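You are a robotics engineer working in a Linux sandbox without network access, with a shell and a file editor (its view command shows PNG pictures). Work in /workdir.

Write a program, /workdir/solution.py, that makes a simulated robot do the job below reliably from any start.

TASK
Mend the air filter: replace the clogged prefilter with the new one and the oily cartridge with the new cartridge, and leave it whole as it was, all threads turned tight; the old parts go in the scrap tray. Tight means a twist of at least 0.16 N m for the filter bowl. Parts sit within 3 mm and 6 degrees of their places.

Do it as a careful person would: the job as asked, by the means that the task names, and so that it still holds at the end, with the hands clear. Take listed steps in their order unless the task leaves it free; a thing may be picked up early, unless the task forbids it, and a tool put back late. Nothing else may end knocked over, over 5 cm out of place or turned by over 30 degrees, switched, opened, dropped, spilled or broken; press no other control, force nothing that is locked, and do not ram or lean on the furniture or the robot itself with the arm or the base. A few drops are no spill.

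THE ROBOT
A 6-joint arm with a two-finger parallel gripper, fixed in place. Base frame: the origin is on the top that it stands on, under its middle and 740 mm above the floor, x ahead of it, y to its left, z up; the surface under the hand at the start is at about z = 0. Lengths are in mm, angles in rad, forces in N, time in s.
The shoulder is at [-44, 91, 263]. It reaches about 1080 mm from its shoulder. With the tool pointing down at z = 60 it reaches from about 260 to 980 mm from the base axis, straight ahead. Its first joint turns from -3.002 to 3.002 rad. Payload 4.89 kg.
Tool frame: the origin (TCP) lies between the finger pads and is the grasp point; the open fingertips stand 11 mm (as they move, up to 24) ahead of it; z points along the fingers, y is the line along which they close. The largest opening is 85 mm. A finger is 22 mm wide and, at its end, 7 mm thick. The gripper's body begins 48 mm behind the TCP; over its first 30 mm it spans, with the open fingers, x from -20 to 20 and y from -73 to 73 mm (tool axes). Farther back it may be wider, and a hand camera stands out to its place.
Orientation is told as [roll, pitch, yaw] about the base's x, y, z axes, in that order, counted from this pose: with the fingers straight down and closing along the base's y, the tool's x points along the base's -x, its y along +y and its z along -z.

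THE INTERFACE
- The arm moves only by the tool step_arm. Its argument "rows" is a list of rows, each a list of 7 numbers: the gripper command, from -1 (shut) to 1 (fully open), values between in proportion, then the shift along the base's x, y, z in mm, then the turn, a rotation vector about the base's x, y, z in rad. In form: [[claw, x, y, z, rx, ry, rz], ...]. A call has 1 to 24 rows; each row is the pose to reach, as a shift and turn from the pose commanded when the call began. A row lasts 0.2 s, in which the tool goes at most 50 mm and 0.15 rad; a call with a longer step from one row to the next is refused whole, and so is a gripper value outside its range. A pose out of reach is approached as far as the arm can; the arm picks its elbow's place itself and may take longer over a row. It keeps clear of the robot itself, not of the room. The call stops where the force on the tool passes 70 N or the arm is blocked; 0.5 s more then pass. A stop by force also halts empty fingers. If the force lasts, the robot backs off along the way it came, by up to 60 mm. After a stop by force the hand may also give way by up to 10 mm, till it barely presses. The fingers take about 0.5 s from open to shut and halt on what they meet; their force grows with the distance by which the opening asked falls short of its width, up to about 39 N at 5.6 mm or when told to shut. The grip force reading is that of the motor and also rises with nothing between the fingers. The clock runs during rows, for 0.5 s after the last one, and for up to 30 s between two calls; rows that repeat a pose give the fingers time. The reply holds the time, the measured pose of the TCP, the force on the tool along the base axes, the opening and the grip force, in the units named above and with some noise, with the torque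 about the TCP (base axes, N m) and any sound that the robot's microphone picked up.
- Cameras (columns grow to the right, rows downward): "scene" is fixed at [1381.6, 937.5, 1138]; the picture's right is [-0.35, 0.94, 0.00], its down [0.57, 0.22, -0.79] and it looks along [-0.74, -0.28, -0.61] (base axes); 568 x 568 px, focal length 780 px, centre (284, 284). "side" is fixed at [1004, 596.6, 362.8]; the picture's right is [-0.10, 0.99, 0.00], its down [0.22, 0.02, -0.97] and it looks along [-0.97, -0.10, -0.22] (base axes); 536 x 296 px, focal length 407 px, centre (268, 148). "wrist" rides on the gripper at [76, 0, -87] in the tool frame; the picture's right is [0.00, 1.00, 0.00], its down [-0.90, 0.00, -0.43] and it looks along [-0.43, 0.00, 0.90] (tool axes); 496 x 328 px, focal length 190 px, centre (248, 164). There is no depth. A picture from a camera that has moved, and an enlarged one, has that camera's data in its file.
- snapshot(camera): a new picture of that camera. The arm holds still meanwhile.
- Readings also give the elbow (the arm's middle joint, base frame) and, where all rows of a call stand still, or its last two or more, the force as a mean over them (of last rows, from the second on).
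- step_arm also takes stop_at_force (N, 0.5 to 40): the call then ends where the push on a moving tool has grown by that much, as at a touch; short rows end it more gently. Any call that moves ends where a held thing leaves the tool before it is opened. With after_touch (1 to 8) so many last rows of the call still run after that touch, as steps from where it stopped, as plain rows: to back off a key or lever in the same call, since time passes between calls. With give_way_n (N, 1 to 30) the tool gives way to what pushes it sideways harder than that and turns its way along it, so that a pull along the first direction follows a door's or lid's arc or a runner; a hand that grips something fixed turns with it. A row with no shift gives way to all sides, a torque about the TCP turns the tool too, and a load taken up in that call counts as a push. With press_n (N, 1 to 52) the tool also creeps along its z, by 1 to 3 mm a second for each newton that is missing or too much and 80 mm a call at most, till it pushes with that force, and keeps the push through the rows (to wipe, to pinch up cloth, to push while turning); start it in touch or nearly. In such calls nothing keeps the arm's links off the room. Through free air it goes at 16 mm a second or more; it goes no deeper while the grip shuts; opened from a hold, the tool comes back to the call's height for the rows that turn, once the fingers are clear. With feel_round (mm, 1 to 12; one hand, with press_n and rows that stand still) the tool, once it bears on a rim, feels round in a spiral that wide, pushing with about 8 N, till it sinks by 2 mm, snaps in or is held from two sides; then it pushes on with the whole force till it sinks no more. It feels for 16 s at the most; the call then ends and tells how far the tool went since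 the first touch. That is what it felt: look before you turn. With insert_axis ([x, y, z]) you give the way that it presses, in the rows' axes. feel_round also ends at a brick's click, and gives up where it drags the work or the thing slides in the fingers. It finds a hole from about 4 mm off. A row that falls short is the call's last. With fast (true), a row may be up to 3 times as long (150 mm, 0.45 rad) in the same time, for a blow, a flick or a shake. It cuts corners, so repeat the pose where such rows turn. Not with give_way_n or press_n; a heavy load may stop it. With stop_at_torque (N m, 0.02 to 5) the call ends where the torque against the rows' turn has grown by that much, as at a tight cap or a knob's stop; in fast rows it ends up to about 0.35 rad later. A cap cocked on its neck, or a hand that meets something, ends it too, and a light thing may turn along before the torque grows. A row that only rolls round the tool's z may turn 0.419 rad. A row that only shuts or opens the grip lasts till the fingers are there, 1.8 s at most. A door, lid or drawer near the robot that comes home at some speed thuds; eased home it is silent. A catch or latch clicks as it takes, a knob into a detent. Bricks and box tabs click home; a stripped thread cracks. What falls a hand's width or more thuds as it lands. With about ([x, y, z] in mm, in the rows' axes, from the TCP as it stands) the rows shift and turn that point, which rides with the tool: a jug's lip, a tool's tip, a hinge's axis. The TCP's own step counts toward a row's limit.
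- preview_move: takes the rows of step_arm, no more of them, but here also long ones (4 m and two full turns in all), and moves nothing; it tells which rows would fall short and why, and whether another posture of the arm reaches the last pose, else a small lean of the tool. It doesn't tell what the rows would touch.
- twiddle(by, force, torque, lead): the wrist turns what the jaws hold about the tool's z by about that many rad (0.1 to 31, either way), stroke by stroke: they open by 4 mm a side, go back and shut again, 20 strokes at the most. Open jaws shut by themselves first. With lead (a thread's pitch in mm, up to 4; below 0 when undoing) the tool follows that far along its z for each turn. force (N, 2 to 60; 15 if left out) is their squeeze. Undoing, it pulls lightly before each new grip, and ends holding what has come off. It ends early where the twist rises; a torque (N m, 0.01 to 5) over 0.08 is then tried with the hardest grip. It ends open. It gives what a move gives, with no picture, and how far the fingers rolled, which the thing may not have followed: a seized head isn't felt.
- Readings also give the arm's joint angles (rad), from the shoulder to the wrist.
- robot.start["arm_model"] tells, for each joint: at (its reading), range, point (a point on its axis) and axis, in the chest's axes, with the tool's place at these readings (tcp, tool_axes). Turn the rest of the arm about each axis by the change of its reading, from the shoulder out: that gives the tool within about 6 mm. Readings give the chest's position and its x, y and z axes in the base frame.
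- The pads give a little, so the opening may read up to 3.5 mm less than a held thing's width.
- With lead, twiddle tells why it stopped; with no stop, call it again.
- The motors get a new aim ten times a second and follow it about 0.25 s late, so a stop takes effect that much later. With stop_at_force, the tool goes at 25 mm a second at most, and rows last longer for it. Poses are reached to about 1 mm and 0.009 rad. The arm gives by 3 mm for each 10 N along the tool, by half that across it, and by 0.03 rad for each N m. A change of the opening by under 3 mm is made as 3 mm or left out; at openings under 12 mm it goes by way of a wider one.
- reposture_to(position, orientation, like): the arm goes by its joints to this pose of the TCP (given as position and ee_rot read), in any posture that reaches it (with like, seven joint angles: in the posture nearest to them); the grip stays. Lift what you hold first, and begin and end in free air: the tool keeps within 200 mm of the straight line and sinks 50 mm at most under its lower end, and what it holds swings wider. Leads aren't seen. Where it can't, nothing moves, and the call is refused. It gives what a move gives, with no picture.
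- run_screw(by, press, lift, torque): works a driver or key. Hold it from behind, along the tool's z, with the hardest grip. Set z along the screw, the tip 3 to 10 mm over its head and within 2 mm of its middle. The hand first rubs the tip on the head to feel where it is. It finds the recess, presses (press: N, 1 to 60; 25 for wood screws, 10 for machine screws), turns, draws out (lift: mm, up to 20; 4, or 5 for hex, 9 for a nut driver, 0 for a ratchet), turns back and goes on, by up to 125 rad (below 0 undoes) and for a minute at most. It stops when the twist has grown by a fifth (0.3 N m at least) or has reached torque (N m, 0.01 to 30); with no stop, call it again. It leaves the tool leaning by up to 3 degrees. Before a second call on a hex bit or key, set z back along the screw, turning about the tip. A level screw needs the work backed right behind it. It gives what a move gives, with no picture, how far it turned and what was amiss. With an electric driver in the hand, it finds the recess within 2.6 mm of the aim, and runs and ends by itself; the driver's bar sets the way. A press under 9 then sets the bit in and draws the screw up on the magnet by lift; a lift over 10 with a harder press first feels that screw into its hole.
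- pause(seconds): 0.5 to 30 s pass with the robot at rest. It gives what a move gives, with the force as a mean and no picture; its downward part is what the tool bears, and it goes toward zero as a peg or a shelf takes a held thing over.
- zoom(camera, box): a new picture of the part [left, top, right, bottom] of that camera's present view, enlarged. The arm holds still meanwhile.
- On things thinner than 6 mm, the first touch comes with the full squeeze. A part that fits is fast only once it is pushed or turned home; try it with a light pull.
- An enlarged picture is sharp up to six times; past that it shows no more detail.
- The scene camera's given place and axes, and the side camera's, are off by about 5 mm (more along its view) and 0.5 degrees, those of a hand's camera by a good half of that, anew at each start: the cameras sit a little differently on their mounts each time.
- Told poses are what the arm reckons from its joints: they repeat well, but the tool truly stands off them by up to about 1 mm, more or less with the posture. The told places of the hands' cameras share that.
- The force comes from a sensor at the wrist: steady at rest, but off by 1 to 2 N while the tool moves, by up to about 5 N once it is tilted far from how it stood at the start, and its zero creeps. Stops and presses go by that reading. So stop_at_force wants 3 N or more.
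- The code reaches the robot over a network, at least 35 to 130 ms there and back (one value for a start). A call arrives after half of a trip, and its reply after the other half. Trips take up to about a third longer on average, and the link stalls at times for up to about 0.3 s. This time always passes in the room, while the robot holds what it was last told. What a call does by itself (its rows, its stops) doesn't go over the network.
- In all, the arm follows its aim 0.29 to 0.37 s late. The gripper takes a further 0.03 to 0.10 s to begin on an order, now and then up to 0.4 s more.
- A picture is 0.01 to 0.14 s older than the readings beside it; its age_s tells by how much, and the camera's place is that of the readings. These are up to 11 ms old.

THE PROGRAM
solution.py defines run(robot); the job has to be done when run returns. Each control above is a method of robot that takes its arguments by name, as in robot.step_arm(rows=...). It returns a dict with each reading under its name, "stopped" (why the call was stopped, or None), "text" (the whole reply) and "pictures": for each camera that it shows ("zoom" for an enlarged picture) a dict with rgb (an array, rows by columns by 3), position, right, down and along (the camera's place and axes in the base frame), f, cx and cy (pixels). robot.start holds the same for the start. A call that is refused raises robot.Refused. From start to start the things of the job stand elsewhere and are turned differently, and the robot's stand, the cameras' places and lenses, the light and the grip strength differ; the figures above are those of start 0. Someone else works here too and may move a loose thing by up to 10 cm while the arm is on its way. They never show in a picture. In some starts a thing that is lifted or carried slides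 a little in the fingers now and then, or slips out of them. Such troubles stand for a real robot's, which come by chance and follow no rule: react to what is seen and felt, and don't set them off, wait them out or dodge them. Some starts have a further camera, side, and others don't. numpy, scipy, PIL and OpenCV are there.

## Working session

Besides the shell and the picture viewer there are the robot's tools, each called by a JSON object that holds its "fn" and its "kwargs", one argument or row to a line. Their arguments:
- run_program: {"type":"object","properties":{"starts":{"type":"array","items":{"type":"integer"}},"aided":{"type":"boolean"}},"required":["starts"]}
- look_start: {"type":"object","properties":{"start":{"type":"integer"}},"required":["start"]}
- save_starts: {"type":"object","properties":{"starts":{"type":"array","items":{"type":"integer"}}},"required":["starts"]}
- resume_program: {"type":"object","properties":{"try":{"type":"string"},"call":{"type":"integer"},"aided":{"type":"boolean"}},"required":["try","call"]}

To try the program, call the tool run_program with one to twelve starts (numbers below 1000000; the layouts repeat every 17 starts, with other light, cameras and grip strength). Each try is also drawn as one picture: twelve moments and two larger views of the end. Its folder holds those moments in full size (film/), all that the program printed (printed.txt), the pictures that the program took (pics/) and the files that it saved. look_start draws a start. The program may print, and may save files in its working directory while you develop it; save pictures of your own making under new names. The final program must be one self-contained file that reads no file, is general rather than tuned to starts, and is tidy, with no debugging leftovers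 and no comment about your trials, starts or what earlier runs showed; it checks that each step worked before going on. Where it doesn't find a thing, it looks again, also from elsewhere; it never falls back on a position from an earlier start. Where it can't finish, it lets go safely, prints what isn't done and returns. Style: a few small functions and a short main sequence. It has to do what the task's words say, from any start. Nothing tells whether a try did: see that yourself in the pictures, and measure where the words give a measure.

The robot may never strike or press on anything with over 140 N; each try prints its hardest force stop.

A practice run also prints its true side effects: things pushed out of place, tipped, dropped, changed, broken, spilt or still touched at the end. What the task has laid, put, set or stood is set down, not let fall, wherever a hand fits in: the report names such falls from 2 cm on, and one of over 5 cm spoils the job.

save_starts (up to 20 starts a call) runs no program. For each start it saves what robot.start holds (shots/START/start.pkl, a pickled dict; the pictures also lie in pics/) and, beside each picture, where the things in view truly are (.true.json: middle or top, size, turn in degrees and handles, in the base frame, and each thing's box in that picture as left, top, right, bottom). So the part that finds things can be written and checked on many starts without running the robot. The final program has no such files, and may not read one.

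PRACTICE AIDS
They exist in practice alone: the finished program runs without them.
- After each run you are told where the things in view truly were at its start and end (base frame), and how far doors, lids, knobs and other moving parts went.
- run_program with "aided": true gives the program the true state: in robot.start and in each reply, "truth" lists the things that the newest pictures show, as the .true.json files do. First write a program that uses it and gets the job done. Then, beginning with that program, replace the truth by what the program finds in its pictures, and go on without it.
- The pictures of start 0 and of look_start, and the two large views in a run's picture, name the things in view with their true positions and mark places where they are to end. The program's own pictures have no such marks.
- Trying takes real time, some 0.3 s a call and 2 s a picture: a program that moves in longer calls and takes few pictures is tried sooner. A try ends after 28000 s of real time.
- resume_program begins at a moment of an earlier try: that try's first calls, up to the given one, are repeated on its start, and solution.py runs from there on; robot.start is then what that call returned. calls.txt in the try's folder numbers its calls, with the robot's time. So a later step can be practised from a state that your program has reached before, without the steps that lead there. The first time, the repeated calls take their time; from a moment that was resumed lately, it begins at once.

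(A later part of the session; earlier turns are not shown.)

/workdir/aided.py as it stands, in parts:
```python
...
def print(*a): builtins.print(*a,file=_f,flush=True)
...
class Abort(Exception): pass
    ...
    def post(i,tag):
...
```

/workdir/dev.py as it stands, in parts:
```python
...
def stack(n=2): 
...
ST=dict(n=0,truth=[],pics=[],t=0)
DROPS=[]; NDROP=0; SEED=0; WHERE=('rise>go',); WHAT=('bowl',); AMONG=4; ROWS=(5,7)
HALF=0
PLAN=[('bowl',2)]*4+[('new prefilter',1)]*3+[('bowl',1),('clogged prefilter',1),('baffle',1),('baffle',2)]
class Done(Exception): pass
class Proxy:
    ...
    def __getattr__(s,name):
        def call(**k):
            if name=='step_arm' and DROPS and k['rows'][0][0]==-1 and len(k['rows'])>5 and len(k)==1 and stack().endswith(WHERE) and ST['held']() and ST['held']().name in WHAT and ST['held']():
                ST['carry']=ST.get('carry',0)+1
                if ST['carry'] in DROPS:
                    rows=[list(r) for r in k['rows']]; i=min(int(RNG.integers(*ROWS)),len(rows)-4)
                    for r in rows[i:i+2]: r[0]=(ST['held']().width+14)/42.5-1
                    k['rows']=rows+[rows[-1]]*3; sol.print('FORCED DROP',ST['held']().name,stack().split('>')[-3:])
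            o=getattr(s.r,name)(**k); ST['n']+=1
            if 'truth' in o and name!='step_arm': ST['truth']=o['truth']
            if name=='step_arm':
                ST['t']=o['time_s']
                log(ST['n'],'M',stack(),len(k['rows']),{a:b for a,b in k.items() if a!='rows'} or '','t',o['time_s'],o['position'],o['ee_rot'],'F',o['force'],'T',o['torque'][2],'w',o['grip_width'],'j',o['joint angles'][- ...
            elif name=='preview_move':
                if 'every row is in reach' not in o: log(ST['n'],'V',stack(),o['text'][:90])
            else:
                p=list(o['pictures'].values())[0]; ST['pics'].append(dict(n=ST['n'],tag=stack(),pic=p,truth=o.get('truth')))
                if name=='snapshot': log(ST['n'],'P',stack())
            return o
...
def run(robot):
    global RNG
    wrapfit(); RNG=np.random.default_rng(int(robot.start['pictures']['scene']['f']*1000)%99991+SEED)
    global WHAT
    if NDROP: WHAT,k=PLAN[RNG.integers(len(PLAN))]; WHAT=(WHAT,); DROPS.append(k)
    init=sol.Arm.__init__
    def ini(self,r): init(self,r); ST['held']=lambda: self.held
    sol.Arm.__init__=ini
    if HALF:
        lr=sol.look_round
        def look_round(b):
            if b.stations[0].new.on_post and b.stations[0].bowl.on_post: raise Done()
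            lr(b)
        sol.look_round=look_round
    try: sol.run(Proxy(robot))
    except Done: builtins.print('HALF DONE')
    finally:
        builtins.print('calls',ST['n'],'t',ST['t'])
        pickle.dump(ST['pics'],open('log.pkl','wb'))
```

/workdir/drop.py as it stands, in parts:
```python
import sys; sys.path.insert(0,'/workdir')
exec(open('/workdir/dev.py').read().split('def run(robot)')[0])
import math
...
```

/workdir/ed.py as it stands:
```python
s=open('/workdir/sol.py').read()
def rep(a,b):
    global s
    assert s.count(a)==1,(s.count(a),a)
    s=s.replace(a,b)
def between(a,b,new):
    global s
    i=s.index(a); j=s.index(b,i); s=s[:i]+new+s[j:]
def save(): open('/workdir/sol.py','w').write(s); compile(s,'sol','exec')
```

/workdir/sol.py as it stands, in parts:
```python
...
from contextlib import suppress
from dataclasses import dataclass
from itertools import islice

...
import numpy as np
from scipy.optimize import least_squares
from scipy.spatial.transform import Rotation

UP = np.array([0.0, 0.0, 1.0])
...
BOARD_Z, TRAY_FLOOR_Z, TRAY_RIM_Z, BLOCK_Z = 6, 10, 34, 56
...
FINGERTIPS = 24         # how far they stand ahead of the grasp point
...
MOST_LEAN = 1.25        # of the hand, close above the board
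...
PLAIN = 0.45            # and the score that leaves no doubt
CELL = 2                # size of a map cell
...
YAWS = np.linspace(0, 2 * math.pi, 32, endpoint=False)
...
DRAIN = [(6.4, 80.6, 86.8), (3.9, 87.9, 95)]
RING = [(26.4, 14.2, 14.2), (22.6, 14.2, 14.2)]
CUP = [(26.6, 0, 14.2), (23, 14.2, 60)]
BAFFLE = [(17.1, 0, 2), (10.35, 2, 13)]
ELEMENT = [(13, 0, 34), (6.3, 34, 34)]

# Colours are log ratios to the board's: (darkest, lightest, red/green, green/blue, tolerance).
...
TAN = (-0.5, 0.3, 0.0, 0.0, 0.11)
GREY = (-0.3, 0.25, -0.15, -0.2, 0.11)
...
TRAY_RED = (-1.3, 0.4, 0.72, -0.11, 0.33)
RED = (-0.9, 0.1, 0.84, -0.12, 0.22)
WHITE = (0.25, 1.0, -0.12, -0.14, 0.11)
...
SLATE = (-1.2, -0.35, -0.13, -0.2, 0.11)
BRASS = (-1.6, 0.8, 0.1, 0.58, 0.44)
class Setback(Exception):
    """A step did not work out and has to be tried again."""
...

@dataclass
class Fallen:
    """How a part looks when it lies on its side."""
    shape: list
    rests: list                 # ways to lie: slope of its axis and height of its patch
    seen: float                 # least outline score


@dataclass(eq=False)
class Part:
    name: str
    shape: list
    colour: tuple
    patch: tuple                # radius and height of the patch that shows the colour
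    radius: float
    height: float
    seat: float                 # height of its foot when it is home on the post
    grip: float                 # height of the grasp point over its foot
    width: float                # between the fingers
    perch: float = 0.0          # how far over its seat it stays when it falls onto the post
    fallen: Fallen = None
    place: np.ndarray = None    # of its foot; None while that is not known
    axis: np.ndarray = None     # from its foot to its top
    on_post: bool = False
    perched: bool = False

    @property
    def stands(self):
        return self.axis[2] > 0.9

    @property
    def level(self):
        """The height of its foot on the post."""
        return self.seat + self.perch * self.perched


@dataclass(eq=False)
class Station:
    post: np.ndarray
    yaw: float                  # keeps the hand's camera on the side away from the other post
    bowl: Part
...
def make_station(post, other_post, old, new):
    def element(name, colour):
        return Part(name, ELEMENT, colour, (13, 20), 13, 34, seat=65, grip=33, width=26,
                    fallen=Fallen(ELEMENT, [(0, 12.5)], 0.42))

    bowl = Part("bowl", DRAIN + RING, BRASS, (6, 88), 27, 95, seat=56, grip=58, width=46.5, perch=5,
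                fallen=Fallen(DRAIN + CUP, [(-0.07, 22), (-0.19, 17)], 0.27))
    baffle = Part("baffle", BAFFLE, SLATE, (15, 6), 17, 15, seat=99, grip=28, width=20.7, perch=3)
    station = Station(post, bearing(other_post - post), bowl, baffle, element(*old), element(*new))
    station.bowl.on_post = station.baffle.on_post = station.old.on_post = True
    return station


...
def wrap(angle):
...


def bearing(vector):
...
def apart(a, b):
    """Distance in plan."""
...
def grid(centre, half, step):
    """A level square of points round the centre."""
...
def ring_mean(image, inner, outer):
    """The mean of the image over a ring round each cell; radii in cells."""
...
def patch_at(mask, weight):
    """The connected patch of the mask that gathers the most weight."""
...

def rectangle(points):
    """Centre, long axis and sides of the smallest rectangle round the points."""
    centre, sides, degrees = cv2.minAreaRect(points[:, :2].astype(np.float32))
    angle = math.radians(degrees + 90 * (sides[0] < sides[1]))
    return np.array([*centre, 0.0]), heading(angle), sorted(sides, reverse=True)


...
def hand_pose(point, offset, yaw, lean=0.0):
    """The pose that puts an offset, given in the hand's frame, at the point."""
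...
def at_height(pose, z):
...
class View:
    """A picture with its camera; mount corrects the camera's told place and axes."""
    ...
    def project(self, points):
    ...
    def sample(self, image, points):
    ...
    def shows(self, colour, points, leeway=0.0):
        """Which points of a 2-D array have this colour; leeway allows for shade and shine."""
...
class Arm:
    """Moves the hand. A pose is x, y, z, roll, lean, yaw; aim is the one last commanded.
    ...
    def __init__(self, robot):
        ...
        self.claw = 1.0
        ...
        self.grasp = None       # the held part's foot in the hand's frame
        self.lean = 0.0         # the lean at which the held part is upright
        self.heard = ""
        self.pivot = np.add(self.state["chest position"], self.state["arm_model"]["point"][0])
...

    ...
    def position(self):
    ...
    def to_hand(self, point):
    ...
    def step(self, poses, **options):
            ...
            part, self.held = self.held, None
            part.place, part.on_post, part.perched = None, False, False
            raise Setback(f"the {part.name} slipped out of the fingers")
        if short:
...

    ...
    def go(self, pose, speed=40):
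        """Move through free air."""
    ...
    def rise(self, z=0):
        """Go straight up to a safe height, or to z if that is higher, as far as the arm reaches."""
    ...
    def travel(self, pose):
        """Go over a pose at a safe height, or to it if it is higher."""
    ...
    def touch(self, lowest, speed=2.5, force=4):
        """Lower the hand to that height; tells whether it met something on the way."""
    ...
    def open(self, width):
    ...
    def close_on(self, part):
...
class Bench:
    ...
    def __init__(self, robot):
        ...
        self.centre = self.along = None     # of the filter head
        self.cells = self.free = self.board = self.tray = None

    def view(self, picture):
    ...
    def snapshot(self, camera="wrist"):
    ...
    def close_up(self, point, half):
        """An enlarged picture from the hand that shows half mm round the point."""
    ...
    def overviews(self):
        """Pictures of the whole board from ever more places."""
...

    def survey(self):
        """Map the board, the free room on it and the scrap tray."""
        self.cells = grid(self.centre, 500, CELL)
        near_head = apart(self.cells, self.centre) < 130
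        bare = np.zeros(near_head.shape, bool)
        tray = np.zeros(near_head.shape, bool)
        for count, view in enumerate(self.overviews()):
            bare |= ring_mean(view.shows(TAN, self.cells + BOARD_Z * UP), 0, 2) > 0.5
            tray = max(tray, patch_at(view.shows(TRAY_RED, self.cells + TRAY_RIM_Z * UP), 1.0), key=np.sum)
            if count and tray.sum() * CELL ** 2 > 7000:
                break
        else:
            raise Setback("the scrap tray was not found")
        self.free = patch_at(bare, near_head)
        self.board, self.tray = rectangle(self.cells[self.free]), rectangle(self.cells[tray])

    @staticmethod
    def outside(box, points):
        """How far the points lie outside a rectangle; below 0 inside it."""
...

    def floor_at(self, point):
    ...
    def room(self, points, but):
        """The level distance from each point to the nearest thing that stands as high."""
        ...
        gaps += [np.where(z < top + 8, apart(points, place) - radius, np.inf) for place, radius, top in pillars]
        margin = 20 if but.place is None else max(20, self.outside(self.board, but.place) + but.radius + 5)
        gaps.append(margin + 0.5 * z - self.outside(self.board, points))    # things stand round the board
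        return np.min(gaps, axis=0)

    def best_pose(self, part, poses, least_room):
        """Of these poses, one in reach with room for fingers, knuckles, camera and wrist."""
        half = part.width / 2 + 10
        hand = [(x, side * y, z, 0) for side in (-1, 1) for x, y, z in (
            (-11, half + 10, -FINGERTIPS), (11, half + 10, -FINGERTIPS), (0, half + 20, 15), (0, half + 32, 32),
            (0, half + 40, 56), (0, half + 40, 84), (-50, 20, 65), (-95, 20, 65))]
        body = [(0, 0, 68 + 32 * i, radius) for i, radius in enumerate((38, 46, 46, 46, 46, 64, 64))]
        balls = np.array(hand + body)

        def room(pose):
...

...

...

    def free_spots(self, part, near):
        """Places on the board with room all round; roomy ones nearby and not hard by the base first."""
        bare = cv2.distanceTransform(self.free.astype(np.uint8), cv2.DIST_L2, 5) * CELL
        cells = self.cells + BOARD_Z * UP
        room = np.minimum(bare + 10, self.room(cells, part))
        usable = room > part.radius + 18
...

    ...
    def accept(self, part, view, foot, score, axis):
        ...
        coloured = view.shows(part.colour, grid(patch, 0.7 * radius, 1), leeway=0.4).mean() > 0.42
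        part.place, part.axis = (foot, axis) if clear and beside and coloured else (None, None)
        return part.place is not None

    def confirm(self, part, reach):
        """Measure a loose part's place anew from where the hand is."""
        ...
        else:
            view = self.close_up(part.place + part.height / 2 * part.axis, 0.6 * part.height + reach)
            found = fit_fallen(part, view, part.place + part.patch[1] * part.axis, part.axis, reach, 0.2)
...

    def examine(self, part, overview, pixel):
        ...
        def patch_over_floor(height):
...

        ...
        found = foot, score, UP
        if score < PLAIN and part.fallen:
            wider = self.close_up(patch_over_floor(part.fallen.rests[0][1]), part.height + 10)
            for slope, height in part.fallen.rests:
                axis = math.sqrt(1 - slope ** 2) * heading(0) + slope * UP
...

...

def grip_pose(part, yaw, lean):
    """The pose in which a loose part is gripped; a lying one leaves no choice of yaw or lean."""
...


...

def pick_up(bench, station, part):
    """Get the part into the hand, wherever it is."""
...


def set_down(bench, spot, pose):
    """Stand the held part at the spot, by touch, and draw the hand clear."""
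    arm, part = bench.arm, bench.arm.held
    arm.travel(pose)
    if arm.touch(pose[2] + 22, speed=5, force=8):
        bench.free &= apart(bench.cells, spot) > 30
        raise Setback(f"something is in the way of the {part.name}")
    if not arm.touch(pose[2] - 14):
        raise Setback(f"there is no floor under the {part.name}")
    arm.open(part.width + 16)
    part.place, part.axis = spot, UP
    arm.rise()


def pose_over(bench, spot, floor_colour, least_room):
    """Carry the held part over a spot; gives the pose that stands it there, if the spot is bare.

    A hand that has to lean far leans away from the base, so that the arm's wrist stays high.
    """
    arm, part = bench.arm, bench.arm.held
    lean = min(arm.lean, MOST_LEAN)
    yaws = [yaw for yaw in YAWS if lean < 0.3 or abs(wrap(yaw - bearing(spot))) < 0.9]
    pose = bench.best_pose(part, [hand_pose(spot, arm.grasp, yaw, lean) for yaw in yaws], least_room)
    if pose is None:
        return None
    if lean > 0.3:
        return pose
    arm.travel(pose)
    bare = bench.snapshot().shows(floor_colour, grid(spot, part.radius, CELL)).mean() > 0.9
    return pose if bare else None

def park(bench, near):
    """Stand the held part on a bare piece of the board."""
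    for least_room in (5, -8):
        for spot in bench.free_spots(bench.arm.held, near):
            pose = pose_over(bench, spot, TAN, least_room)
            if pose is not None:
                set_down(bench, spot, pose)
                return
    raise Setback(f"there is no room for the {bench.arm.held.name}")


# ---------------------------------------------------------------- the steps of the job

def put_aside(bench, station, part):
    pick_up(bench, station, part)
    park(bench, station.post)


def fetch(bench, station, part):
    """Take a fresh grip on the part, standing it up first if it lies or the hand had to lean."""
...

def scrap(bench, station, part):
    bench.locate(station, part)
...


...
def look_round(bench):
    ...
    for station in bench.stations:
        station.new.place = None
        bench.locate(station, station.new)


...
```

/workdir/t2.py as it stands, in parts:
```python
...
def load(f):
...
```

```bash
cd /workdir
python - <<'E'
import ed
ed.rep("from dataclasses import dataclass\n","from dataclasses import dataclass, field\n")
ed.rep("from scipy.optimize import least_squares\n","from scipy.ndimage import distance_transform_edt, map_coordinates\nfrom scipy.optimize import least_squares\n")
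ed.rep("BAFFLE = [(17.1, 0, 2), (10.35, 2, 13)]\n","BAFFLE = [(17.1, 0, 2), (10.35, 2, 13)]\nSOCKET = [(5.2, 0, 0)]\n")
ed.between("@dataclass\nclass Fallen:","@dataclass(eq=False)\nclass Station:",'''@dataclass
class Fallen:
    """How a part looks and is gripped when it has toppled."""
    shape: list
    rests: list                 # ways to lie, on its side first: slope of its axis and height of its patch
    seen: float                 # least outline score
    waist: float


@dataclass(eq=False)
class Part:
    name: str
    shape: list
    colour: tuple
    patch: tuple                # radius and height of the patch that shows the colour
    radius: float
    height: float
    seat: float                 # height of its foot when it is home on the post
    grip: float                 # height of the grasp point over its foot
    waist: float                # its width where it is gripped
    fallen: Fallen
    perch: float = 0.0          # how far over its seat it stays when it falls onto the post
    place: np.ndarray = None    # of its foot; None while that is not known
    axis: np.ndarray = field(default_factory=UP.copy)       # from its foot to its top
    on_post: bool = False
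    perched: bool = False

    @property
    def stands(self):
        return self.axis[2] > 0.9

    @property
    def inverted(self):
        return self.axis[2] < -0.9

    @property
    def width(self):
        return self.waist if self.stands else self.fallen.waist

    @property
    def level(self):
        """The height of its foot on the post."""
        return self.seat + self.perch * self.perched

    @property
    def righting(self):
        """How far the hand tips it up in one go; from upside down that is only onto its side."""
        goal = self.fallen.rests[0][0] if self.inverted else 1
        return min(math.acos(self.axis[2]) - math.acos(goal), MOST_LEAN)

    def forget(self):
        self.place, self.axis, self.on_post, self.perched = None, UP, False, False


''')
ed.between("    def element(name, colour):","    station = Station(post",'''    def element(name, colour):
        return Part(name, ELEMENT, colour, (13, 20), 13, 34, seat=65, grip=33, waist=26,
                    fallen=Fallen(ELEMENT, [(0, 12.5)], 0.42, 26))

    bowl = Part("bowl", DRAIN + RING, BRASS, (6, 88), 27, 95, seat=56, grip=58, waist=46.5, perch=5,
                fallen=Fallen(DRAIN + CUP, [(-0.07, 22), (-0.19, 17)], 0.27, 46.5))
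    baffle = Part("baffle", BAFFLE, SLATE, (15, 6), 17, 15, seat=99, grip=28, waist=20.7, perch=3,
                  fallen=Fallen(BAFFLE + SOCKET, [(-0.51, 12.6), (-1, 9)], 0.36, 34))
''')
ed.rep("            part.place, part.on_post, part.perched = None, False, False\n","            part.forget()\n")
ed.rep("        self.lean = 0.0         # the lean at which the held part is upright\n","        self.lean = 0.0         # the lean at which the held part is set down\n")
ed.rep("        self.cells = self.free = self.board = self.tray = None\n","        self.cells = self.free = self.ground = self.board = self.tray = None\n")
ed.between("    def survey(self):","    @staticmethod",'''    def survey(self):
        """Map the board, the free room on it and round it, and the scrap tray."""
        self.cells = grid(self.centre, 500, CELL)
        near_head = apart(self.cells, self.centre) < 130
        bare, table, tray = np.zeros((3, *near_head.shape), bool)
        for count, view in enumerate(self.overviews()):
            bare |= ring_mean(view.shows(TAN, self.cells + BOARD_Z * UP), 0, 2) > 0.5
            table |= ring_mean(view.shows(GREY, self.cells), 0, 4) > 0.5
            tray = max(tray, patch_at(view.shows(TRAY_RED, self.cells + TRAY_RIM_Z * UP), 1.0), key=np.sum)
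            if count and tray.sum() * CELL ** 2 > 7000:
                break
        else:
            raise Setback("the scrap tray was not found")
        self.free = patch_at(bare, near_head)
        self.board, self.tray = rectangle(self.cells[self.free]), rectangle(self.cells[tray])
        self.ground = depth_in(patch_at(table | (self.outside(self.board, self.cells) < 10), near_head))

''')
ed.rep('''def rectangle(points):''','''def depth_in(mask):
    """How far each cell lies inside the mask; below 0 outside it."""
    return CELL * (distance_transform_edt(mask) - distance_transform_edt(~mask))


def rectangle(points):''')
ed.between("        margin = 20 if but.place is None","        return np.min(gaps, axis=0)",'''        cell = (points - self.cells[0, 0]).T[1::-1] / CELL
        gaps.append(map_coordinates(self.ground, cell, order=0, mode="nearest").T + 0.5 * z)
''')
ed.rep("        bare = cv2.distanceTransform(self.free.astype(np.uint8), cv2.DIST_L2, 5) * CELL\n","")
ed.rep("np.minimum(bare + 10, self.room(cells, part))","np.minimum(depth_in(self.free) + 10, self.room(cells, part))")
ed.between("        hand = [(x, side * y, z, 0)","        body = [",'''        hand = [(x, side * y, z, radius) for side in (-1, 1) for x, y, z, radius in (
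            (-11, half + 10, -FINGERTIPS, 0), (11, half + 10, -FINGERTIPS, 0), (0, half + 8, 15, 12),
            (0, half + 20, 32, 12), (0, half + 24, 56, 16), (0, half + 24, 84, 16), (-50, 20, 65, 0), (-95, 20, 65, 0))]
''')
ed.rep("(foot, axis) if clear and beside and coloured else (None, None)","(foot, axis) if clear and beside and coloured else (None, UP)")
ed.between("        if score < PLAIN and part.fallen:","            for slope, height in",'''        if score < PLAIN:
            wider = self.close_up(patch_over_floor(part.fallen.rests[0][1]), max(part.height, 2 * part.radius) + 10)
''')
ed.rep("view = self.close_up(part.place + part.height / 2 * part.axis, 0.6 * part.height + reach)",
       "view = self.close_up(part.middle, 0.6 * part.length + reach)")
ed.rep("max(part.height, 2 * part.radius) + 10)","part.length + 10)")
ed.rep('''    @property
    def level(self):''','''    @property
    def length(self):
        return max(self.height, 2 * self.radius)

    @property
    def middle(self):
        return self.place + self.height / 2 * self.axis

    @property
    def level(self):''')
ed.between("def grip_pose(","def pick_up(",'''def grip_pose(bench, part, yaw, lean):
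    """The pose in which a loose part is gripped; one that lies on its side sets the yaw itself."""
    if part.stands:
        return hand_pose(part.place + 8 * UP, (8 - part.grip) * UP, yaw, lean)
    z = bench.floor_at(part.middle) + FINGERTIPS + 2
    return np.r_[part.middle[:2], z, 0, 0, yaw if part.inverted else bearing(-part.axis)]


def take_from_bench(bench, part):
    """Grip a loose part, with a small lean if the arm needs one to get at it."""
    arm = bench.arm
    arm.rise()
    arm.open(part.width + 20)
    poses = [grip_pose(bench, part, yaw, lean) for yaw in YAWS for lean in (0, -0.25, 0.25)]
    pose = bench.best_pose(part, np.unique(poses, axis=0), least_room=-20)
    if pose is None:
        part.forget()
        raise Setback(f"the hand cannot get at the {part.name}")
    arm.travel(pose)
    for reach in (12, 3):
        bench.confirm(part, reach)
        pose = grip_pose(bench, part, pose[5], pose[4])
        arm.go(at_height(pose, pose[2] + part.height + FINGERTIPS + 12 - part.grip))
    foot, part.place = part.place, None
    if arm.touch(pose[2], speed=5, force=8) and (part.stands or arm.position[2] > pose[2] + 0.4 * part.width):
        raise Setback(f"the fingers met something beside the {part.name}")
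    arm.close_on(part)
    arm.grasp, arm.lean = arm.to_hand(foot), pose[4] + part.righting


''')
ed.between("def set_down(","def park(",'''def set_down(bench, spot, pose):
    """Put the held part down at the spot, by touch, and draw the hand clear."""
    arm, part = bench.arm, bench.arm.held
    arm.travel(pose)
    if arm.touch(pose[2] + 22, speed=5, force=8):
        raise Setback(f"something is in the way of the {part.name}")
    if not arm.touch(pose[2] - 14):
        raise Setback(f"there is no floor under the {part.name}")
    arm.open(part.width + 16)
    part.place, part.axis = None if part.inverted else spot, UP
    arm.rise()


def pose_over(bench, spot, floor_colour, least_room):
    """Carry the held part over a spot; gives the pose that puts it there, if the spot is bare.

    A hand that has to lean far leans away from the base, so that the arm's wrist stays high.
    """
    arm, part = bench.arm, bench.arm.held
    yaws = [yaw for yaw in YAWS if arm.lean < 0.3 or abs(wrap(yaw - bearing(spot))) < 0.9]
    pose = bench.best_pose(part, [hand_pose(spot, arm.grasp, yaw, arm.lean) for yaw in yaws], least_room)
    if pose is None or arm.lean > 0.3:
        return pose
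    arm.travel(pose)
    bare = bench.snapshot().shows(floor_colour, grid(spot, part.radius, CELL)).mean() > 0.9
    return pose if bare else None


''')
ed.between("def park(","# ---------------------------------------------------------------- the steps",'''def park(bench, near):
    """Put the held part on a bare piece of the board; a spot where that fails is not used again."""
    for least_room in (5, -8):
        for spot in bench.free_spots(bench.arm.held, near):
            try:
                pose = pose_over(bench, spot, TAN, least_room)
                if pose is not None:
                    set_down(bench, spot, pose)
                    return
            except Setback:
                bench.free &= apart(bench.cells, spot) > 20
                raise
    raise Setback(f"there is no room for the {bench.arm.held.name}")


''')
ed.rep('''def put_aside(bench, station, part):
    pick_up(bench, station, part)
    park(bench, station.post)


''','')
ed.rep('''def scrap(bench, station, part):''','''def put_aside(bench, station, part):
    fetch(bench, station, part)
    park(bench, station.post)


def scrap(bench, station, part):''')
ed.rep("        station.new.place = None\n","        station.new.forget()\n")
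ed.save()
E
awk 'length>120' sol.py; python -m pyflakes sol.py; grep -n "\.place = \|\.place, " sol.py
```

```text
128:        self.place, self.axis, self.on_post, self.perched = None, UP, False, False
755:        part.place, part.axis = (foot, axis) if clear and beside and coloured else (None, UP)
761:            foot, score, view = self.sight(part.shape, part.place, reach)
909:    foot, part.place = part.place, None
934:    part.place, part.axis = None if part.inverted else spot, UP
python3.13: No module named pyflakes
```

```bash
cd /workdir && python -c "import sol; print('ok')" && awk 'length>120{print FILENAME": "FNR}' sol.py; python - <<'E'
s=open('/workdir/dev.py').read()
i=s.index("            if name=='step_arm' and DROPS"); j=s.index("            o=getattr(s.r,name)(**k)")
s=s[:i]+'''            h=ST['held']() if 'held' in ST else None
            if name=='step_arm' and DROPS and h and k['rows'][0][0]==-1 and len(k['rows'])>5 and len(k)==1 and stack().endswith(WHERE) and 'fetch' not in stack():
                key=(h.name,2 if stack().startswith('mount') and h.name in('bowl','baffle') else 1)
                if key in DROPS:
                    DROPS.remove(key)
                    rows=[list(r) for r in k['rows']]; i=min(int(RNG.integers(*ROWS)),len(rows)-3)
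                    for r in rows[i:i+2]: r[0]=(h.width+14)/42.5-1
                    k['rows']=rows+[rows[-1]]*3; sol.print('FORCED DROP',key,i)
'''+s[j:]
i=s.index("    global WHAT"); j=s.index("    init=sol.Arm.__init__")
s=s[:i]+'''    while len(DROPS)<NDROP:
        key=PLAN[RNG.integers(len(PLAN))]
        if key not in DROPS: DROPS.append(key)
'''+s[j:]
s=s.replace("DROPS=[]; NDROP=0; SEED=0; WHERE=('rise>go',); WHAT=('bowl',); AMONG=4; ROWS=(5,7)","DROPS=[]; NDROP=0; SEED=0; WHERE=('rise>go',); ROWS=(3,9)")
s=s.replace("PLAN=[('bowl',2)]*4+[('new prefilter',1)]*3+[('bowl',1),('clogged prefilter',1),('baffle',1),('baffle',2)]","PLAN=[('bowl',2)]*3+[('baffle',2)]*3+[('new prefilter',1),('bowl',1),('clogged prefilter',1),('baffle',1)]")
open('/workdir/dev.py','w').write(s)
E
cp dev.py solution.py; sed -n 10,30p dev.py | cut -c1-200
```

```text
ok
ST=dict(n=0,truth=[],pics=[],t=0)
DROPS=[]; NDROP=0; SEED=0; WHERE=('rise>go',); ROWS=(3,9)
HALF=0
PLAN=[('bowl',2)]*3+[('baffle',2)]*3+[('new prefilter',1),('bowl',1),('clogged prefilter',1),('baffle',1)]
class Done(Exception): pass
class Proxy:
    def __init__(s,r): s.r=r; s.start=r.start; s.Refused=r.Refused
    def __getattr__(s,name):
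        def call(**k):
            h=ST['held']() if 'held' in ST else None
            if name=='step_arm' and DROPS and h and k['rows'][0][0]==-1 and len(k['rows'])>5 and len(k)==1 and stack().endswith(WHERE) and 'fetch' not in stack():
                key=(h.name,2 if stack().startswith('mount') and h.name in('bowl','baffle') else 1)
                if key in DROPS:
                    DROPS.remove(key)
                    rows=[list(r) for r in k['rows']]; i=min(int(RNG.integers(*ROWS)),len(rows)-3)
                    for r in rows[i:i+2]: r[0]=(h.width+14)/42.5-1
                    k['rows']=rows+[rows[-1]]*3; sol.print('FORCED DROP',key,i)
            o=getattr(s.r,name)(**k); ST['n']+=1
            if 'truth' in o and name!='step_arm': ST['truth']=o['truth']
            if name=='step_arm':
                ST['t']=o['time_s']
```

{"fn": "run_program", "kwargs": {
  "starts": [79,86],
  "aided": true
}}

```text
start 79: the program ran to its end; ended at 958 s after 596 calls; force stops 0; side effects: none; picture: runs/045_start79/film.png
truly, at the start (base frame, mm): new prefilter middle [432.0, -294.0, 23.0], turned 161.0 degrees; new cartridge middle [430.0, -422.0, 23.0], turned -174.0 degrees; baffle middle [263.0, -508.0, 107.0], turned -90.0 degrees; filter bowl middle [263.0, -508.0, 104.0], turned -90.0 degrees; baffle middle [263.0, -592.0, 107.0], turned -90.0 degrees; filter bowl middle [263.0, -592.0, 104.0], turned -90.0 degrees; clogged prefilter middle [263.0, -508.0, 82.0], turned -90.0 degrees; oily cartridge middle [263.0, -592.0, 82.0], turned -90.0 degrees; f scrap top [373.0, -765.0, 10.0], turned -90.0 degrees; filter head middle [263.0, -550.0, 57.0], turned -90.0 degrees; air filter board middle [308.0, -550.0, 3.0], turned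 -90.0 degrees
truly, at the end (base frame, mm): new prefilter middle [263.0, -509.0, 82.0], turned -177.0 degrees; new cartridge middle [262.0, -593.0, 82.0], turned -81.0 degrees; baffle middle [263.0, -509.0, 107.0], turned -91.0 degrees; filter bowl middle [263.0, -509.0, 104.0], turned -175.0 degrees; baffle middle [263.0, -593.0, 107.0], turned -90.0 degrees; filter bowl middle [263.0, -593.0, 104.0], turned 179.0 degrees; clogged prefilter middle [370.0, -783.0, 27.0], turned -90.0 degrees; oily cartridge middle [370.0, -740.0, 27.0], turned 98.0 degrees; f scrap top [373.0, -765.0, 10.0], turned -90.0 degrees; filter head middle [263.0, -551.0, 57.0], turned -90.0 degrees; air filter board middle [308.0, -550.0, 3.0], turned -90.0 degrees; scrap tray middle [373.0, -765.0, 20.0], turned -90.0 degrees; air filter leaflet middle [575.0, -552.0, 133.0], turned -92.0 degrees
calls 596 t 958.0

start 86: the program ran to its end; ended at 1024 s after 587 calls; force stops 0; side effects: none; picture: runs/045_start86/film.png
truly, at the start (base frame, mm): new prefilter middle [93.0, 412.0, 23.0], turned 158.0 degrees; new cartridge middle [53.0, 435.0, 23.0], turned -126.0 degrees; baffle middle [173.0, 475.0, 107.0], turned 45.0 degrees; filter bowl middle [173.0, 475.0, 104.0], turned 45.0 degrees; baffle middle [233.0, 534.0, 107.0], turned 45.0 degrees; filter bowl middle [233.0, 534.0, 104.0], turned 45.0 degrees; clogged prefilter middle [173.0, 475.0, 82.0], turned 45.0 degrees; oily cartridge middle [233.0, 534.0, 82.0], turned 45.0 degrees; f scrap top [277.0, 734.0, 10.0], turned 45.0 degrees; air filter leaflet middle [-75.0, 660.0, 133.0], turned 47.0 degrees; air filter board middle [171.0, 536.0, 3.0], turned 45.0 degrees; filter head middle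 [203.0, 504.0, 57.0], turned 45.0 degrees; scrap tray middle [277.0, 734.0, 20.0], turned 45.0 degrees
truly, at the end (base frame, mm): new prefilter middle [173.0, 473.0, 82.0], turned -168.0 degrees; new cartridge middle [233.0, 532.0, 82.0], turned 42.0 degrees; baffle middle [173.0, 473.0, 107.0], turned -116.0 degrees; filter bowl middle [173.0, 473.0, 104.0], turned -46.0 degrees; baffle middle [233.0, 532.0, 107.0], turned 110.0 degrees; filter bowl middle [233.0, 532.0, 104.0], turned 131.0 degrees; clogged prefilter middle [262.0, 713.0, 27.0], turned 46.0 degrees; oily cartridge middle [293.0, 744.0, 27.0], turned -128.0 degrees; f scrap top [277.0, 734.0, 10.0], turned 45.0 degrees; filter head middle [203.0, 503.0, 57.0], turned 45.0 degrees; air filter board middle [171.0, 536.0, 3.0], turned 45.0 degrees; scrap tray middle [277.0, 734.0, 20.0], turned 45.0 degrees; air filter leaflet middle [-75.0, 660.0, 133.0], turned 47.0 degrees
148 Trying again: the baffle is not where it was.
459 Trying again: the baffle slipped out of the fingers.
calls 587 t 1023.6
```

```bash
cd /workdir && awk '{print $2,$3}' runs/045_start79/out.txt | sort | uniq -c | sort -rn | head -8; grep " V " runs/045_start79/out.txt | cut -c1-170 | sed -n '1,3p;$p'; grep -nE "^(459|46[0-9]|47[0-9]|48[0-5]) [SL]" runs/045_start86/out.txt | cut -c1-220;  grep -E "^(14[6-9]|15[0-9]|16[0-9]) [SL]" runs/045_start86/out.txt | cut -c1-220; sed 's/NDROP=0/NDROP=2/; s/HALF=0/HALF=1/' dev.py > solution.py
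```

```text
    142 M mount>screw_on>screw
     24 S look_round>locate>examine
     23 M put_aside>fetch>pick_up>take_from_post>unscrew>pull_test
     21 L look_round>locate>examine
     18 M put_aside>fetch>pick_up>take_from_post>unscrew>screw
     18 M mount>screw_on>rewind
     17 M put_aside>fetch>pick_up>take_from_post>unscrew>rewind
     15 M look_round>locate>overviews>look_down_on>travel>go
435:459 SAY Trying again: the baffle slipped out of the fingers.
438:462 S mount>fetch>pick_up>locate>fell_on_post foot [231.95 531.75   0.  ] moved [-0.   -0.25] score 0.63 ('new cartridge', array([-0.05, -0.25]), 0)
439:463 S mount>fetch>pick_up>locate>fell_on_post foot [231.95 531.85   0.  ] moved [ 0.   -0.15] score 0.30 ('new cartridge', array([-0.05, -0.15]), 0)
442:467 S mount>fetch>pick_up>locate>examine foot [142.89 545.48   6.  ] moved [-0.1  0. ] score 0.51 ('baffle', array([ 0.89, -1.52]), 0)
446:472 S mount>fetch>pick_up>take_from_bench>confirm foot [142.59 545.58   6.  ] moved [-0.3  0.1] score 0.52 ('baffle', array([ 0.59, -1.42]), 0)
448:474 S mount>fetch>pick_up>take_from_bench>confirm foot [142.64 545.83   6.  ] moved [0.05 0.25] score 0.47 ('baffle', array([ 0.64, -1.17]), 0)
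452:478 S mount>sight_held foot [142.54 545.38   6.  ] moved [-0.1  -0.45] score 0.37 ('baffle', array([ 0.54, -0.62]), 0)
456:482 S mount>sight_post foot [232.15 532.     0.  ] moved [0.2 0. ] score 0.61 ('new cartridge', array([0.15, 0.  ]), 0)
457:483 S mount>sight_held foot [231.64 531.62 164.4 ] moved [0.   0.05] score 0.35 ('new cartridge', array([-0.36, -0.38]), 0)
146 S mount>fetch>pick_up>take_from_bench>confirm foot [351.46 617.1    6.  ] moved [ 0.45 -0.4 ] score 0.58 ('baffle', array([ 0.46, -0.9 ]), 0)
148 S mount>fetch>pick_up>take_from_bench>confirm foot [355.16 617.95   6.  ] moved [3.7  0.85] score 0.03 ('baffle', array([66.16, 18.95]), 0)
148 SAY Trying again: the baffle is not where it was.
152 S mount>fetch>pick_up>locate>fell_on_post foot [172.53 472.94   0.  ] moved [-0.35  0.1 ] score 0.60 ('new prefilter', array([ 0.53, -1.06]), 0)
153 S mount>fetch>pick_up>locate>fell_on_post foot [172.53 472.84   0.  ] moved [-0.35  0.  ] score 0.28 ('new prefilter', array([ 0.53, -1.16]), 0)
157 S mount>fetch>pick_up>locate>examine foot [289.97 597.81   6.  ] moved [0.95 0.35] score 0.55 ('baffle', array([ 0.97, -1.19]), 0)
162 S mount>fetch>pick_up>take_from_bench>confirm foot [289.47 598.31   6.  ] moved [-0.5  0.5] score 0.53 ('baffle', array([ 0.47, -0.69]), 0)
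164 S mount>fetch>pick_up>take_from_bench>confirm foot [289.37 598.11   6.  ] moved [-0.1 -0.2] score 0.47 ('baffle', array([ 0.37, -0.89]), 0)
168 S mount>sight_held foot [289.67 597.91   6.  ] moved [ 0.3 -0.2] score 0.37 ('baffle', array([-0.33, -1.09]), 0)
```

```bash
cd /workdir && grep -E "look_round" runs/045_start79/out.txt | grep -E " [SLP] " | cut -c1-200 | head -60; python - <<'E'
import pickle
L=pickle.load(open('runs/045_start79/log.pkl','rb'))
print([(r['n'],r['tag'][-22:]) for r in L if r['tag'].startswith('look_round')][:16])
E
```

```text
26 P look_round>survey>overviews>look_down_on>snapshot
30 P look_round>survey>overviews>look_down_on>snapshot
33 P look_round>locate>overviews>look_down_on>snapshot
34 S look_round>locate>examine foot [ 127.83 -435.34    0.  ] moved [ 4.3 -5.3] score 0.04 ('baffle', array([-135.17,   72.66]), 0)
35 L look_round>locate>examine foot [ 128.72 -415.12   12.5 ] axis [-0.67 -0.74  0.  ] score 0.05 ('baffle', array([-145.63,   80.22,  -94.5 ]), 0)
39 P look_round>locate>overviews>look_down_on>snapshot
40 S look_round>locate>examine foot [ 437.14 -287.      6.  ] moved [-4.45 -5.15] score 0.28 ('new prefilter', array([5.14, 7.  ]), 0)
41 L look_round>locate>examine foot [ 456.76 -249.21   18.5 ] axis [-0.44 -0.9   0.  ] score 0.32 ('new prefilter', array([17.36, 29.48, -4.5 ]), 0)
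42 S look_round>locate>examine foot [ 485.12 -751.27    0.  ] moved [ 8.45 -8.65] score 0.17 ('scrap tray', array([112.12,  13.73]), 0)
43 L look_round>locate>examine foot [ 487.74 -723.39   12.5 ] axis [-0.05 -1.    0.  ] score 0.31 ('scrap tray', array([113.88,  24.63,  -7.5 ]), 0)
44 S look_round>locate>examine foot [ 483.46 -392.8     0.  ] moved [-7.45 -5.35] score 0.15 ('new cartridge', array([53.46, 29.2 ]), 0)
45 L look_round>locate>examine foot [ 491.27 -394.45   12.5 ] axis [0.35 0.94 0.  ] score 0.30 ('new cartridge', array([ 67.14,  43.5 , -10.5 ]), 0)
46 S look_round>locate>examine foot [ 484.95 -360.16    0.  ] moved [-8.   -3.15] score 0.17 ('new cartridge', array([54.95, 61.84]), 0)
47 L look_round>locate>examine foot [ 495.9  -382.86   12.5 ] axis [0.31 0.95 0.  ] score 0.31 ('new cartridge', array([ 71.12,  55.32, -10.5 ]), 0)
48 S look_round>locate>examine foot [ 489.49 -603.42    0.  ] moved [8.75 5.25] score 0.19 ('air filter leaflet', array([-85.51, -51.42]), 0)
49 L look_round>locate>examine foot [ 489.82 -582.45   12.5 ] axis [-0.17 -0.99  0.  ] score 0.27 ('air filter leaflet', array([ -88.07,  -47.2 , -120.5 ]), 0)
50 S look_round>locate>examine foot [ 493.72 -446.03   -0.  ] moved [8.9 8.4] score 0.17 ('new cartridge', array([ 63.72, -24.03]), 0)
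51 L look_round>locate>examine foot [ 494.07 -479.23   12.5 ] axis [-0.01  1.    0.  ] score 0.33 ('new cartridge', array([ 63.94, -40.23, -10.5 ]), 0)
54 P look_round>locate>overviews>look_down_on>snapshot
55 S look_round>locate>examine foot [ 433.27 -292.88    6.  ] moved [-6.3 -9. ] score 0.62 ('new prefilter', array([1.27, 1.12]), 0)
58 P look_round>locate>overviews>look_down_on>snapshot
59 S look_round>locate>examine foot [ 430.72 -421.47    6.  ] moved [-0.85 -1.65] score 0.64 ('new cartridge', array([0.72, 0.53]), 0)
289 P look_round>survey>overviews>look_down_on>snapshot
293 P look_round>survey>overviews>look_down_on>snapshot
296 P look_round>locate>overviews>look_down_on>snapshot
300 P look_round>locate>overviews>look_down_on>snapshot
301 S look_round>locate>examine foot [ 467.87 -735.47    0.  ] moved [-8.8  7.2] score 0.17 ('scrap tray', array([94.87, 29.53]), 0)
302 L look_round>locate>examine foot [ 487.15 -723.61   12.5 ] axis [-0.01 -1.    0.  ] score 0.31 ('scrap tray', array([113.97,  24.4 ,  -7.5 ]), 0)
303 S look_round>locate>examine foot [ 484.18 -391.51    0.  ] moved [-6.7 -8.1] score 0.15 ('new cartridge', array([54.18, 30.49]), 0)
304 L look_round>locate>examine foot [ 489.7  -398.35   12.5 ] axis [0.35 0.94 0.  ] score 0.29 ('new cartridge', array([ 65.56,  39.6 , -10.5 ]), 0)
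305 S look_round>locate>examine foot [ 484.86 -360.12    0.  ] moved [-8.05 -3.1 ] score 0.16 ('new cartridge', array([54.86, 61.88]), 0)
306 L look_round>locate>examine foot [ 495.97 -381.64   12.5 ] axis [0.31 0.95 0.  ] score 0.32 ('new cartridge', array([ 71.19,  56.53, -10.5 ]), 0)
307 S look_round>locate>examine foot [ 484.87 -693.5     0.  ] moved [ 8.2 -3.6] score 0.13 ('scrap tray', array([111.87,  71.5 ]), 0)
308 L look_round>locate>examine foot [ 489.55 -680.74   12.5 ] axis [-0.05 -1.    0.  ] score 0.31 ('scrap tray', array([115.69,  67.28,  -7.5 ]), 0)
309 S look_round>locate>examine foot [ 488.23 -628.79    0.  ] moved [7.5  2.25] score 0.17 ('air filter leaflet', array([-86.77, -76.79]), 0)
310 L look_round>locate>examine foot [ 489.33 -649.19   12.5 ] axis [0.15 0.99 0.  ] score 0.35 ('air filter leaflet', array([ -83.09,  -80.38, -120.5 ]), 0)
313 P look_round>locate>overviews>look_down_on>snapshot
314 S look_round>locate>examine foot [ 482.98 -395.55    0.  ] moved [-7.9 -8.1] score 0.15 ('new cartridge', array([52.98, 26.45]), 0)
315 L look_round>locate>examine foot [ 489.24 -398.97   12.5 ] axis [0.35 0.94 0.  ] score 0.29 ('new cartridge', array([ 65.11,  38.98, -10.5 ]), 0)
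316 S look_round>locate>examine foot [ 482.95 -734.11    0.  ] moved [8.3  8.55] score 0.16 ('scrap tray', array([109.95,  30.89]), 0)
317 L look_round>locate>examine foot [ 500.79 -755.81   12.5 ] axis [-0.9   0.43  0.  ] score 0.28 ('scrap tray', array([112.43,  16.48,  -7.5 ]), 0)
318 S look_round>locate>examine foot [ 485.65 -360.09   -0.  ] moved [-7.25 -1.05] score 0.16 ('new cartridge', array([55.65, 61.91]), 0)
319 L look_round>locate>examine foot [ 495.71 -381.38   12.5 ] axis [0.35 0.94 0.  ] score 0.32 ('new cartridge', array([ 71.58,  56.57, -10.5 ]), 0)
320 S look_round>locate>examine foot [ 484.73 -693.33    0.  ] moved [ 8.05 -3.45] score 0.13 ('scrap tray', array([111.73,  71.67]), 0)
321 L look_round>locate>examine foot [ 489.5  -680.72   12.5 ] axis [-0.05 -1.    0.  ] score 0.31 ('scrap tray', array([115.64,  67.3 ,  -7.5 ]), 0)
322 S look_round>locate>examine foot [ 482.26 -416.01    0.  ] moved [-0.5 -4.2] score 0.17 ('new cartridge', array([52.26,  5.99]), 0)
323 L look_round>locate>examine foot [ 494.53 -385.56   12.5 ] axis [-0.36 -0.93  0.  ] score 0.22 ('new cartridge', array([ 58.37,  20.59, -10.5 ]), 0)
324 S look_round>locate>examine foot [ 483.5  -723.77    0.  ] moved [ 8.85 -7.5 ] score 0.12 ('scrap tray', array([110.5 ,  41.23]), 0)
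325 L look_round>locate>examine foot [ 461.4 -718.3   12.5] axis [ 0.98 -0.18  0.  ] score 0.21 ('scrap tray', array([105.12,  43.63,  -7.5 ]), 0)
329 P look_round>locate>overviews>look_down_on>snapshot
332 P look_round>locate>overviews>look_down_on>snapshot
336 P look_round>locate>overviews>look_down_on>snapshot
337 S look_round>locate>examine foot [ 498.84 -358.44    0.  ] moved [ 3.85 -1.9 ] score 0.17 ('new cartridge', array([68.84, 63.56]), 0)
338 L look_round>locate>examine foot [ 497.19 -377.07   12.5 ] axis [0.07 1.   0.  ] score 0.35 ('new cartridge', array([ 68.42,  61.88, -10.5 ]), 0)
339 S look_round>locate>examine foot [ 491.58 -391.86    0.  ] moved [ 0.65 -6.9 ] score 0.17 ('new cartridge', array([61.58, 30.14]), 0)
340 L look_round>locate>examine foot [ 492.3 -387.5   12.5] axis [0.31 0.95 0.  ] score 0.32 ('new cartridge', array([ 67.53,  50.68, -10.5 ]), 0)
341 S look_round>locate>examine foot [ 484.9  -745.81    0.  ] moved [-1.95  0.45] score 0.20 ('scrap tray', array([111.9 ,  19.19]), 0)
342 L look_round>locate>examine foot [ 487.79 -724.9    12.5 ] axis [-0.17 -0.99  0.  ] score 0.45 ('scrap tray', array([111.91,  23.35,  -7.5 ]), 0)
345 P look_round>locate>overviews>look_down_on>snapshot
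346 S look_round>locate>examine foot [ 431.32 -421.33    6.  ] moved [-2.2 -1.5] score 0.63 ('new cartridge', array([1.32, 0.67]), 0)
[(26, '>look_down_on>snapshot'), (30, '>look_down_on>snapshot'), (33, '>look_down_on>snapshot'), (34, 'examine>sight>close_up'), (35, 'ocate>examine>close_up'), (39, '>look_down_on>snapshot'), (40, 'examine>sight>close_up'), (41, 'ocate>examine>close_up'), (42, 'examine>sight>close_up'), (43, 'ocate>examine>close_up'), (44, 'examine>sight>close_up'), (45, 'ocate>examine>close_up'), (46, 'examine>sight>close_up'), (47, 'ocate>examine>close_up'), (48, 'examine>sight>close_up'), (49, 'ocate>examine>close_up')]
```

```bash
cd /workdir && cat > /tmp/c.py <<'E'
import sys,pickle; sys.path.insert(0,'/workdir')
from sol import *
from PIL import Image
np.set_printoptions(precision=2,suppress=True)
L={r['n']:r for r in pickle.load(open('runs/045_start79/log.pkl','rb'))}
S=L[34]; print(S['board'],S['mount'])
ims=[]
for n in (33,39,54,296,300,313,336,345,342):
    r=L[n]; v=View(r['pic'],S['mount'],S['board']); ims.append(r['pic']['rgb'])
    for nm,p,col in (('white',[432,-294,26],WHITE),('red',[430,-422,26],RED)):
        g=grid(np.array(p,float),9,1); t=np.log((v.sample(v.rgb,g)+8)/(v.board_rgb+8)).reshape(-1,3)
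        m=np.median(t,axis=0)
        ring=grid(np.array(p,float),33,2); d=apart(ring,np.array(p,float)); gr=np.any([v.shows(c,ring) for c in (TAN,GREY,TRAY_RED)],axis=0)[(d>21)&(d<33)].mean()
        print(n,nm,v.project(np.array(p,float)),'light %.2f rg %.2f gb %.2f'%(m.mean(),m[0]-m[1],m[1]-m[2]),'share %.2f ground %.2f'%(v.shows(col,g).mean(),gr))
Image.fromarray(np.vstack([np.hstack(ims[i:i+3]) for i in range(0,9,3)])).save('/tmp/a.png')
E
python /tmp/c.py
```

```text
[176.14 145.52 108.84] [ 0.38  1.18 -0.5  -0.   -0.01 -0.  ]
33 white [ 77.36 -46.89] light -2.92 rg -0.18 gb -0.27 share 0.00 ground 0.00
33 red [161.29 -45.41] light -2.92 rg -0.18 gb -0.27 share 0.00 ground 0.00
39 white [357.8  154.72] light 0.25 rg -0.12 gb -0.14 share 0.47 ground 0.87
39 red [302.31 154.01] light -0.39 rg 0.78 gb -0.10 share 0.84 ground 0.87
54 white [357.79 154.67] light 0.18 rg -0.12 gb -0.13 share 0.44 ground 0.89
54 red [302.29 153.96] light -0.43 rg 0.79 gb -0.11 share 0.81 ground 0.80
296 white [ 76.79 -50.19] light -2.92 rg -0.18 gb -0.27 share 0.00 ground 0.00
296 red [161.58 -48.  ] light -2.92 rg -0.18 gb -0.27 share 0.00 ground 0.00
300 white [357.57 154.19] light 0.10 rg -0.02 gb 0.01 share 0.00 ground 0.97
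300 red [302.13 153.44] light -0.42 rg 0.79 gb -0.12 share 0.83 ground 0.69
313 white [357.58 154.18] light 0.18 rg -0.02 gb 0.01 share 0.00 ground 0.97
313 red [302.14 153.44] light -0.34 rg 0.77 gb -0.11 share 0.84 ground 0.89
336 white [433.05 153.3 ] light 0.10 rg -0.02 gb 0.01 share 0.00 ground 0.97
336 red [377.46 152.7 ] light -0.68 rg 0.86 gb -0.10 share 0.85 ground 0.67
345 white [358.88 153.49] light 0.12 rg -0.03 gb 0.02 share 0.00 ground 0.98
345 red [303.11 152.93] light -0.45 rg 0.78 gb -0.11 share 0.83 ground 0.75
342 white [1418.97   42.67] light -2.92 rg -0.18 gb -0.27 share 0.00 ground 0.00
342 red [1086.73   39.13] light -2.92 rg -0.18 gb -0.27 share 0.00 ground 0.00
```

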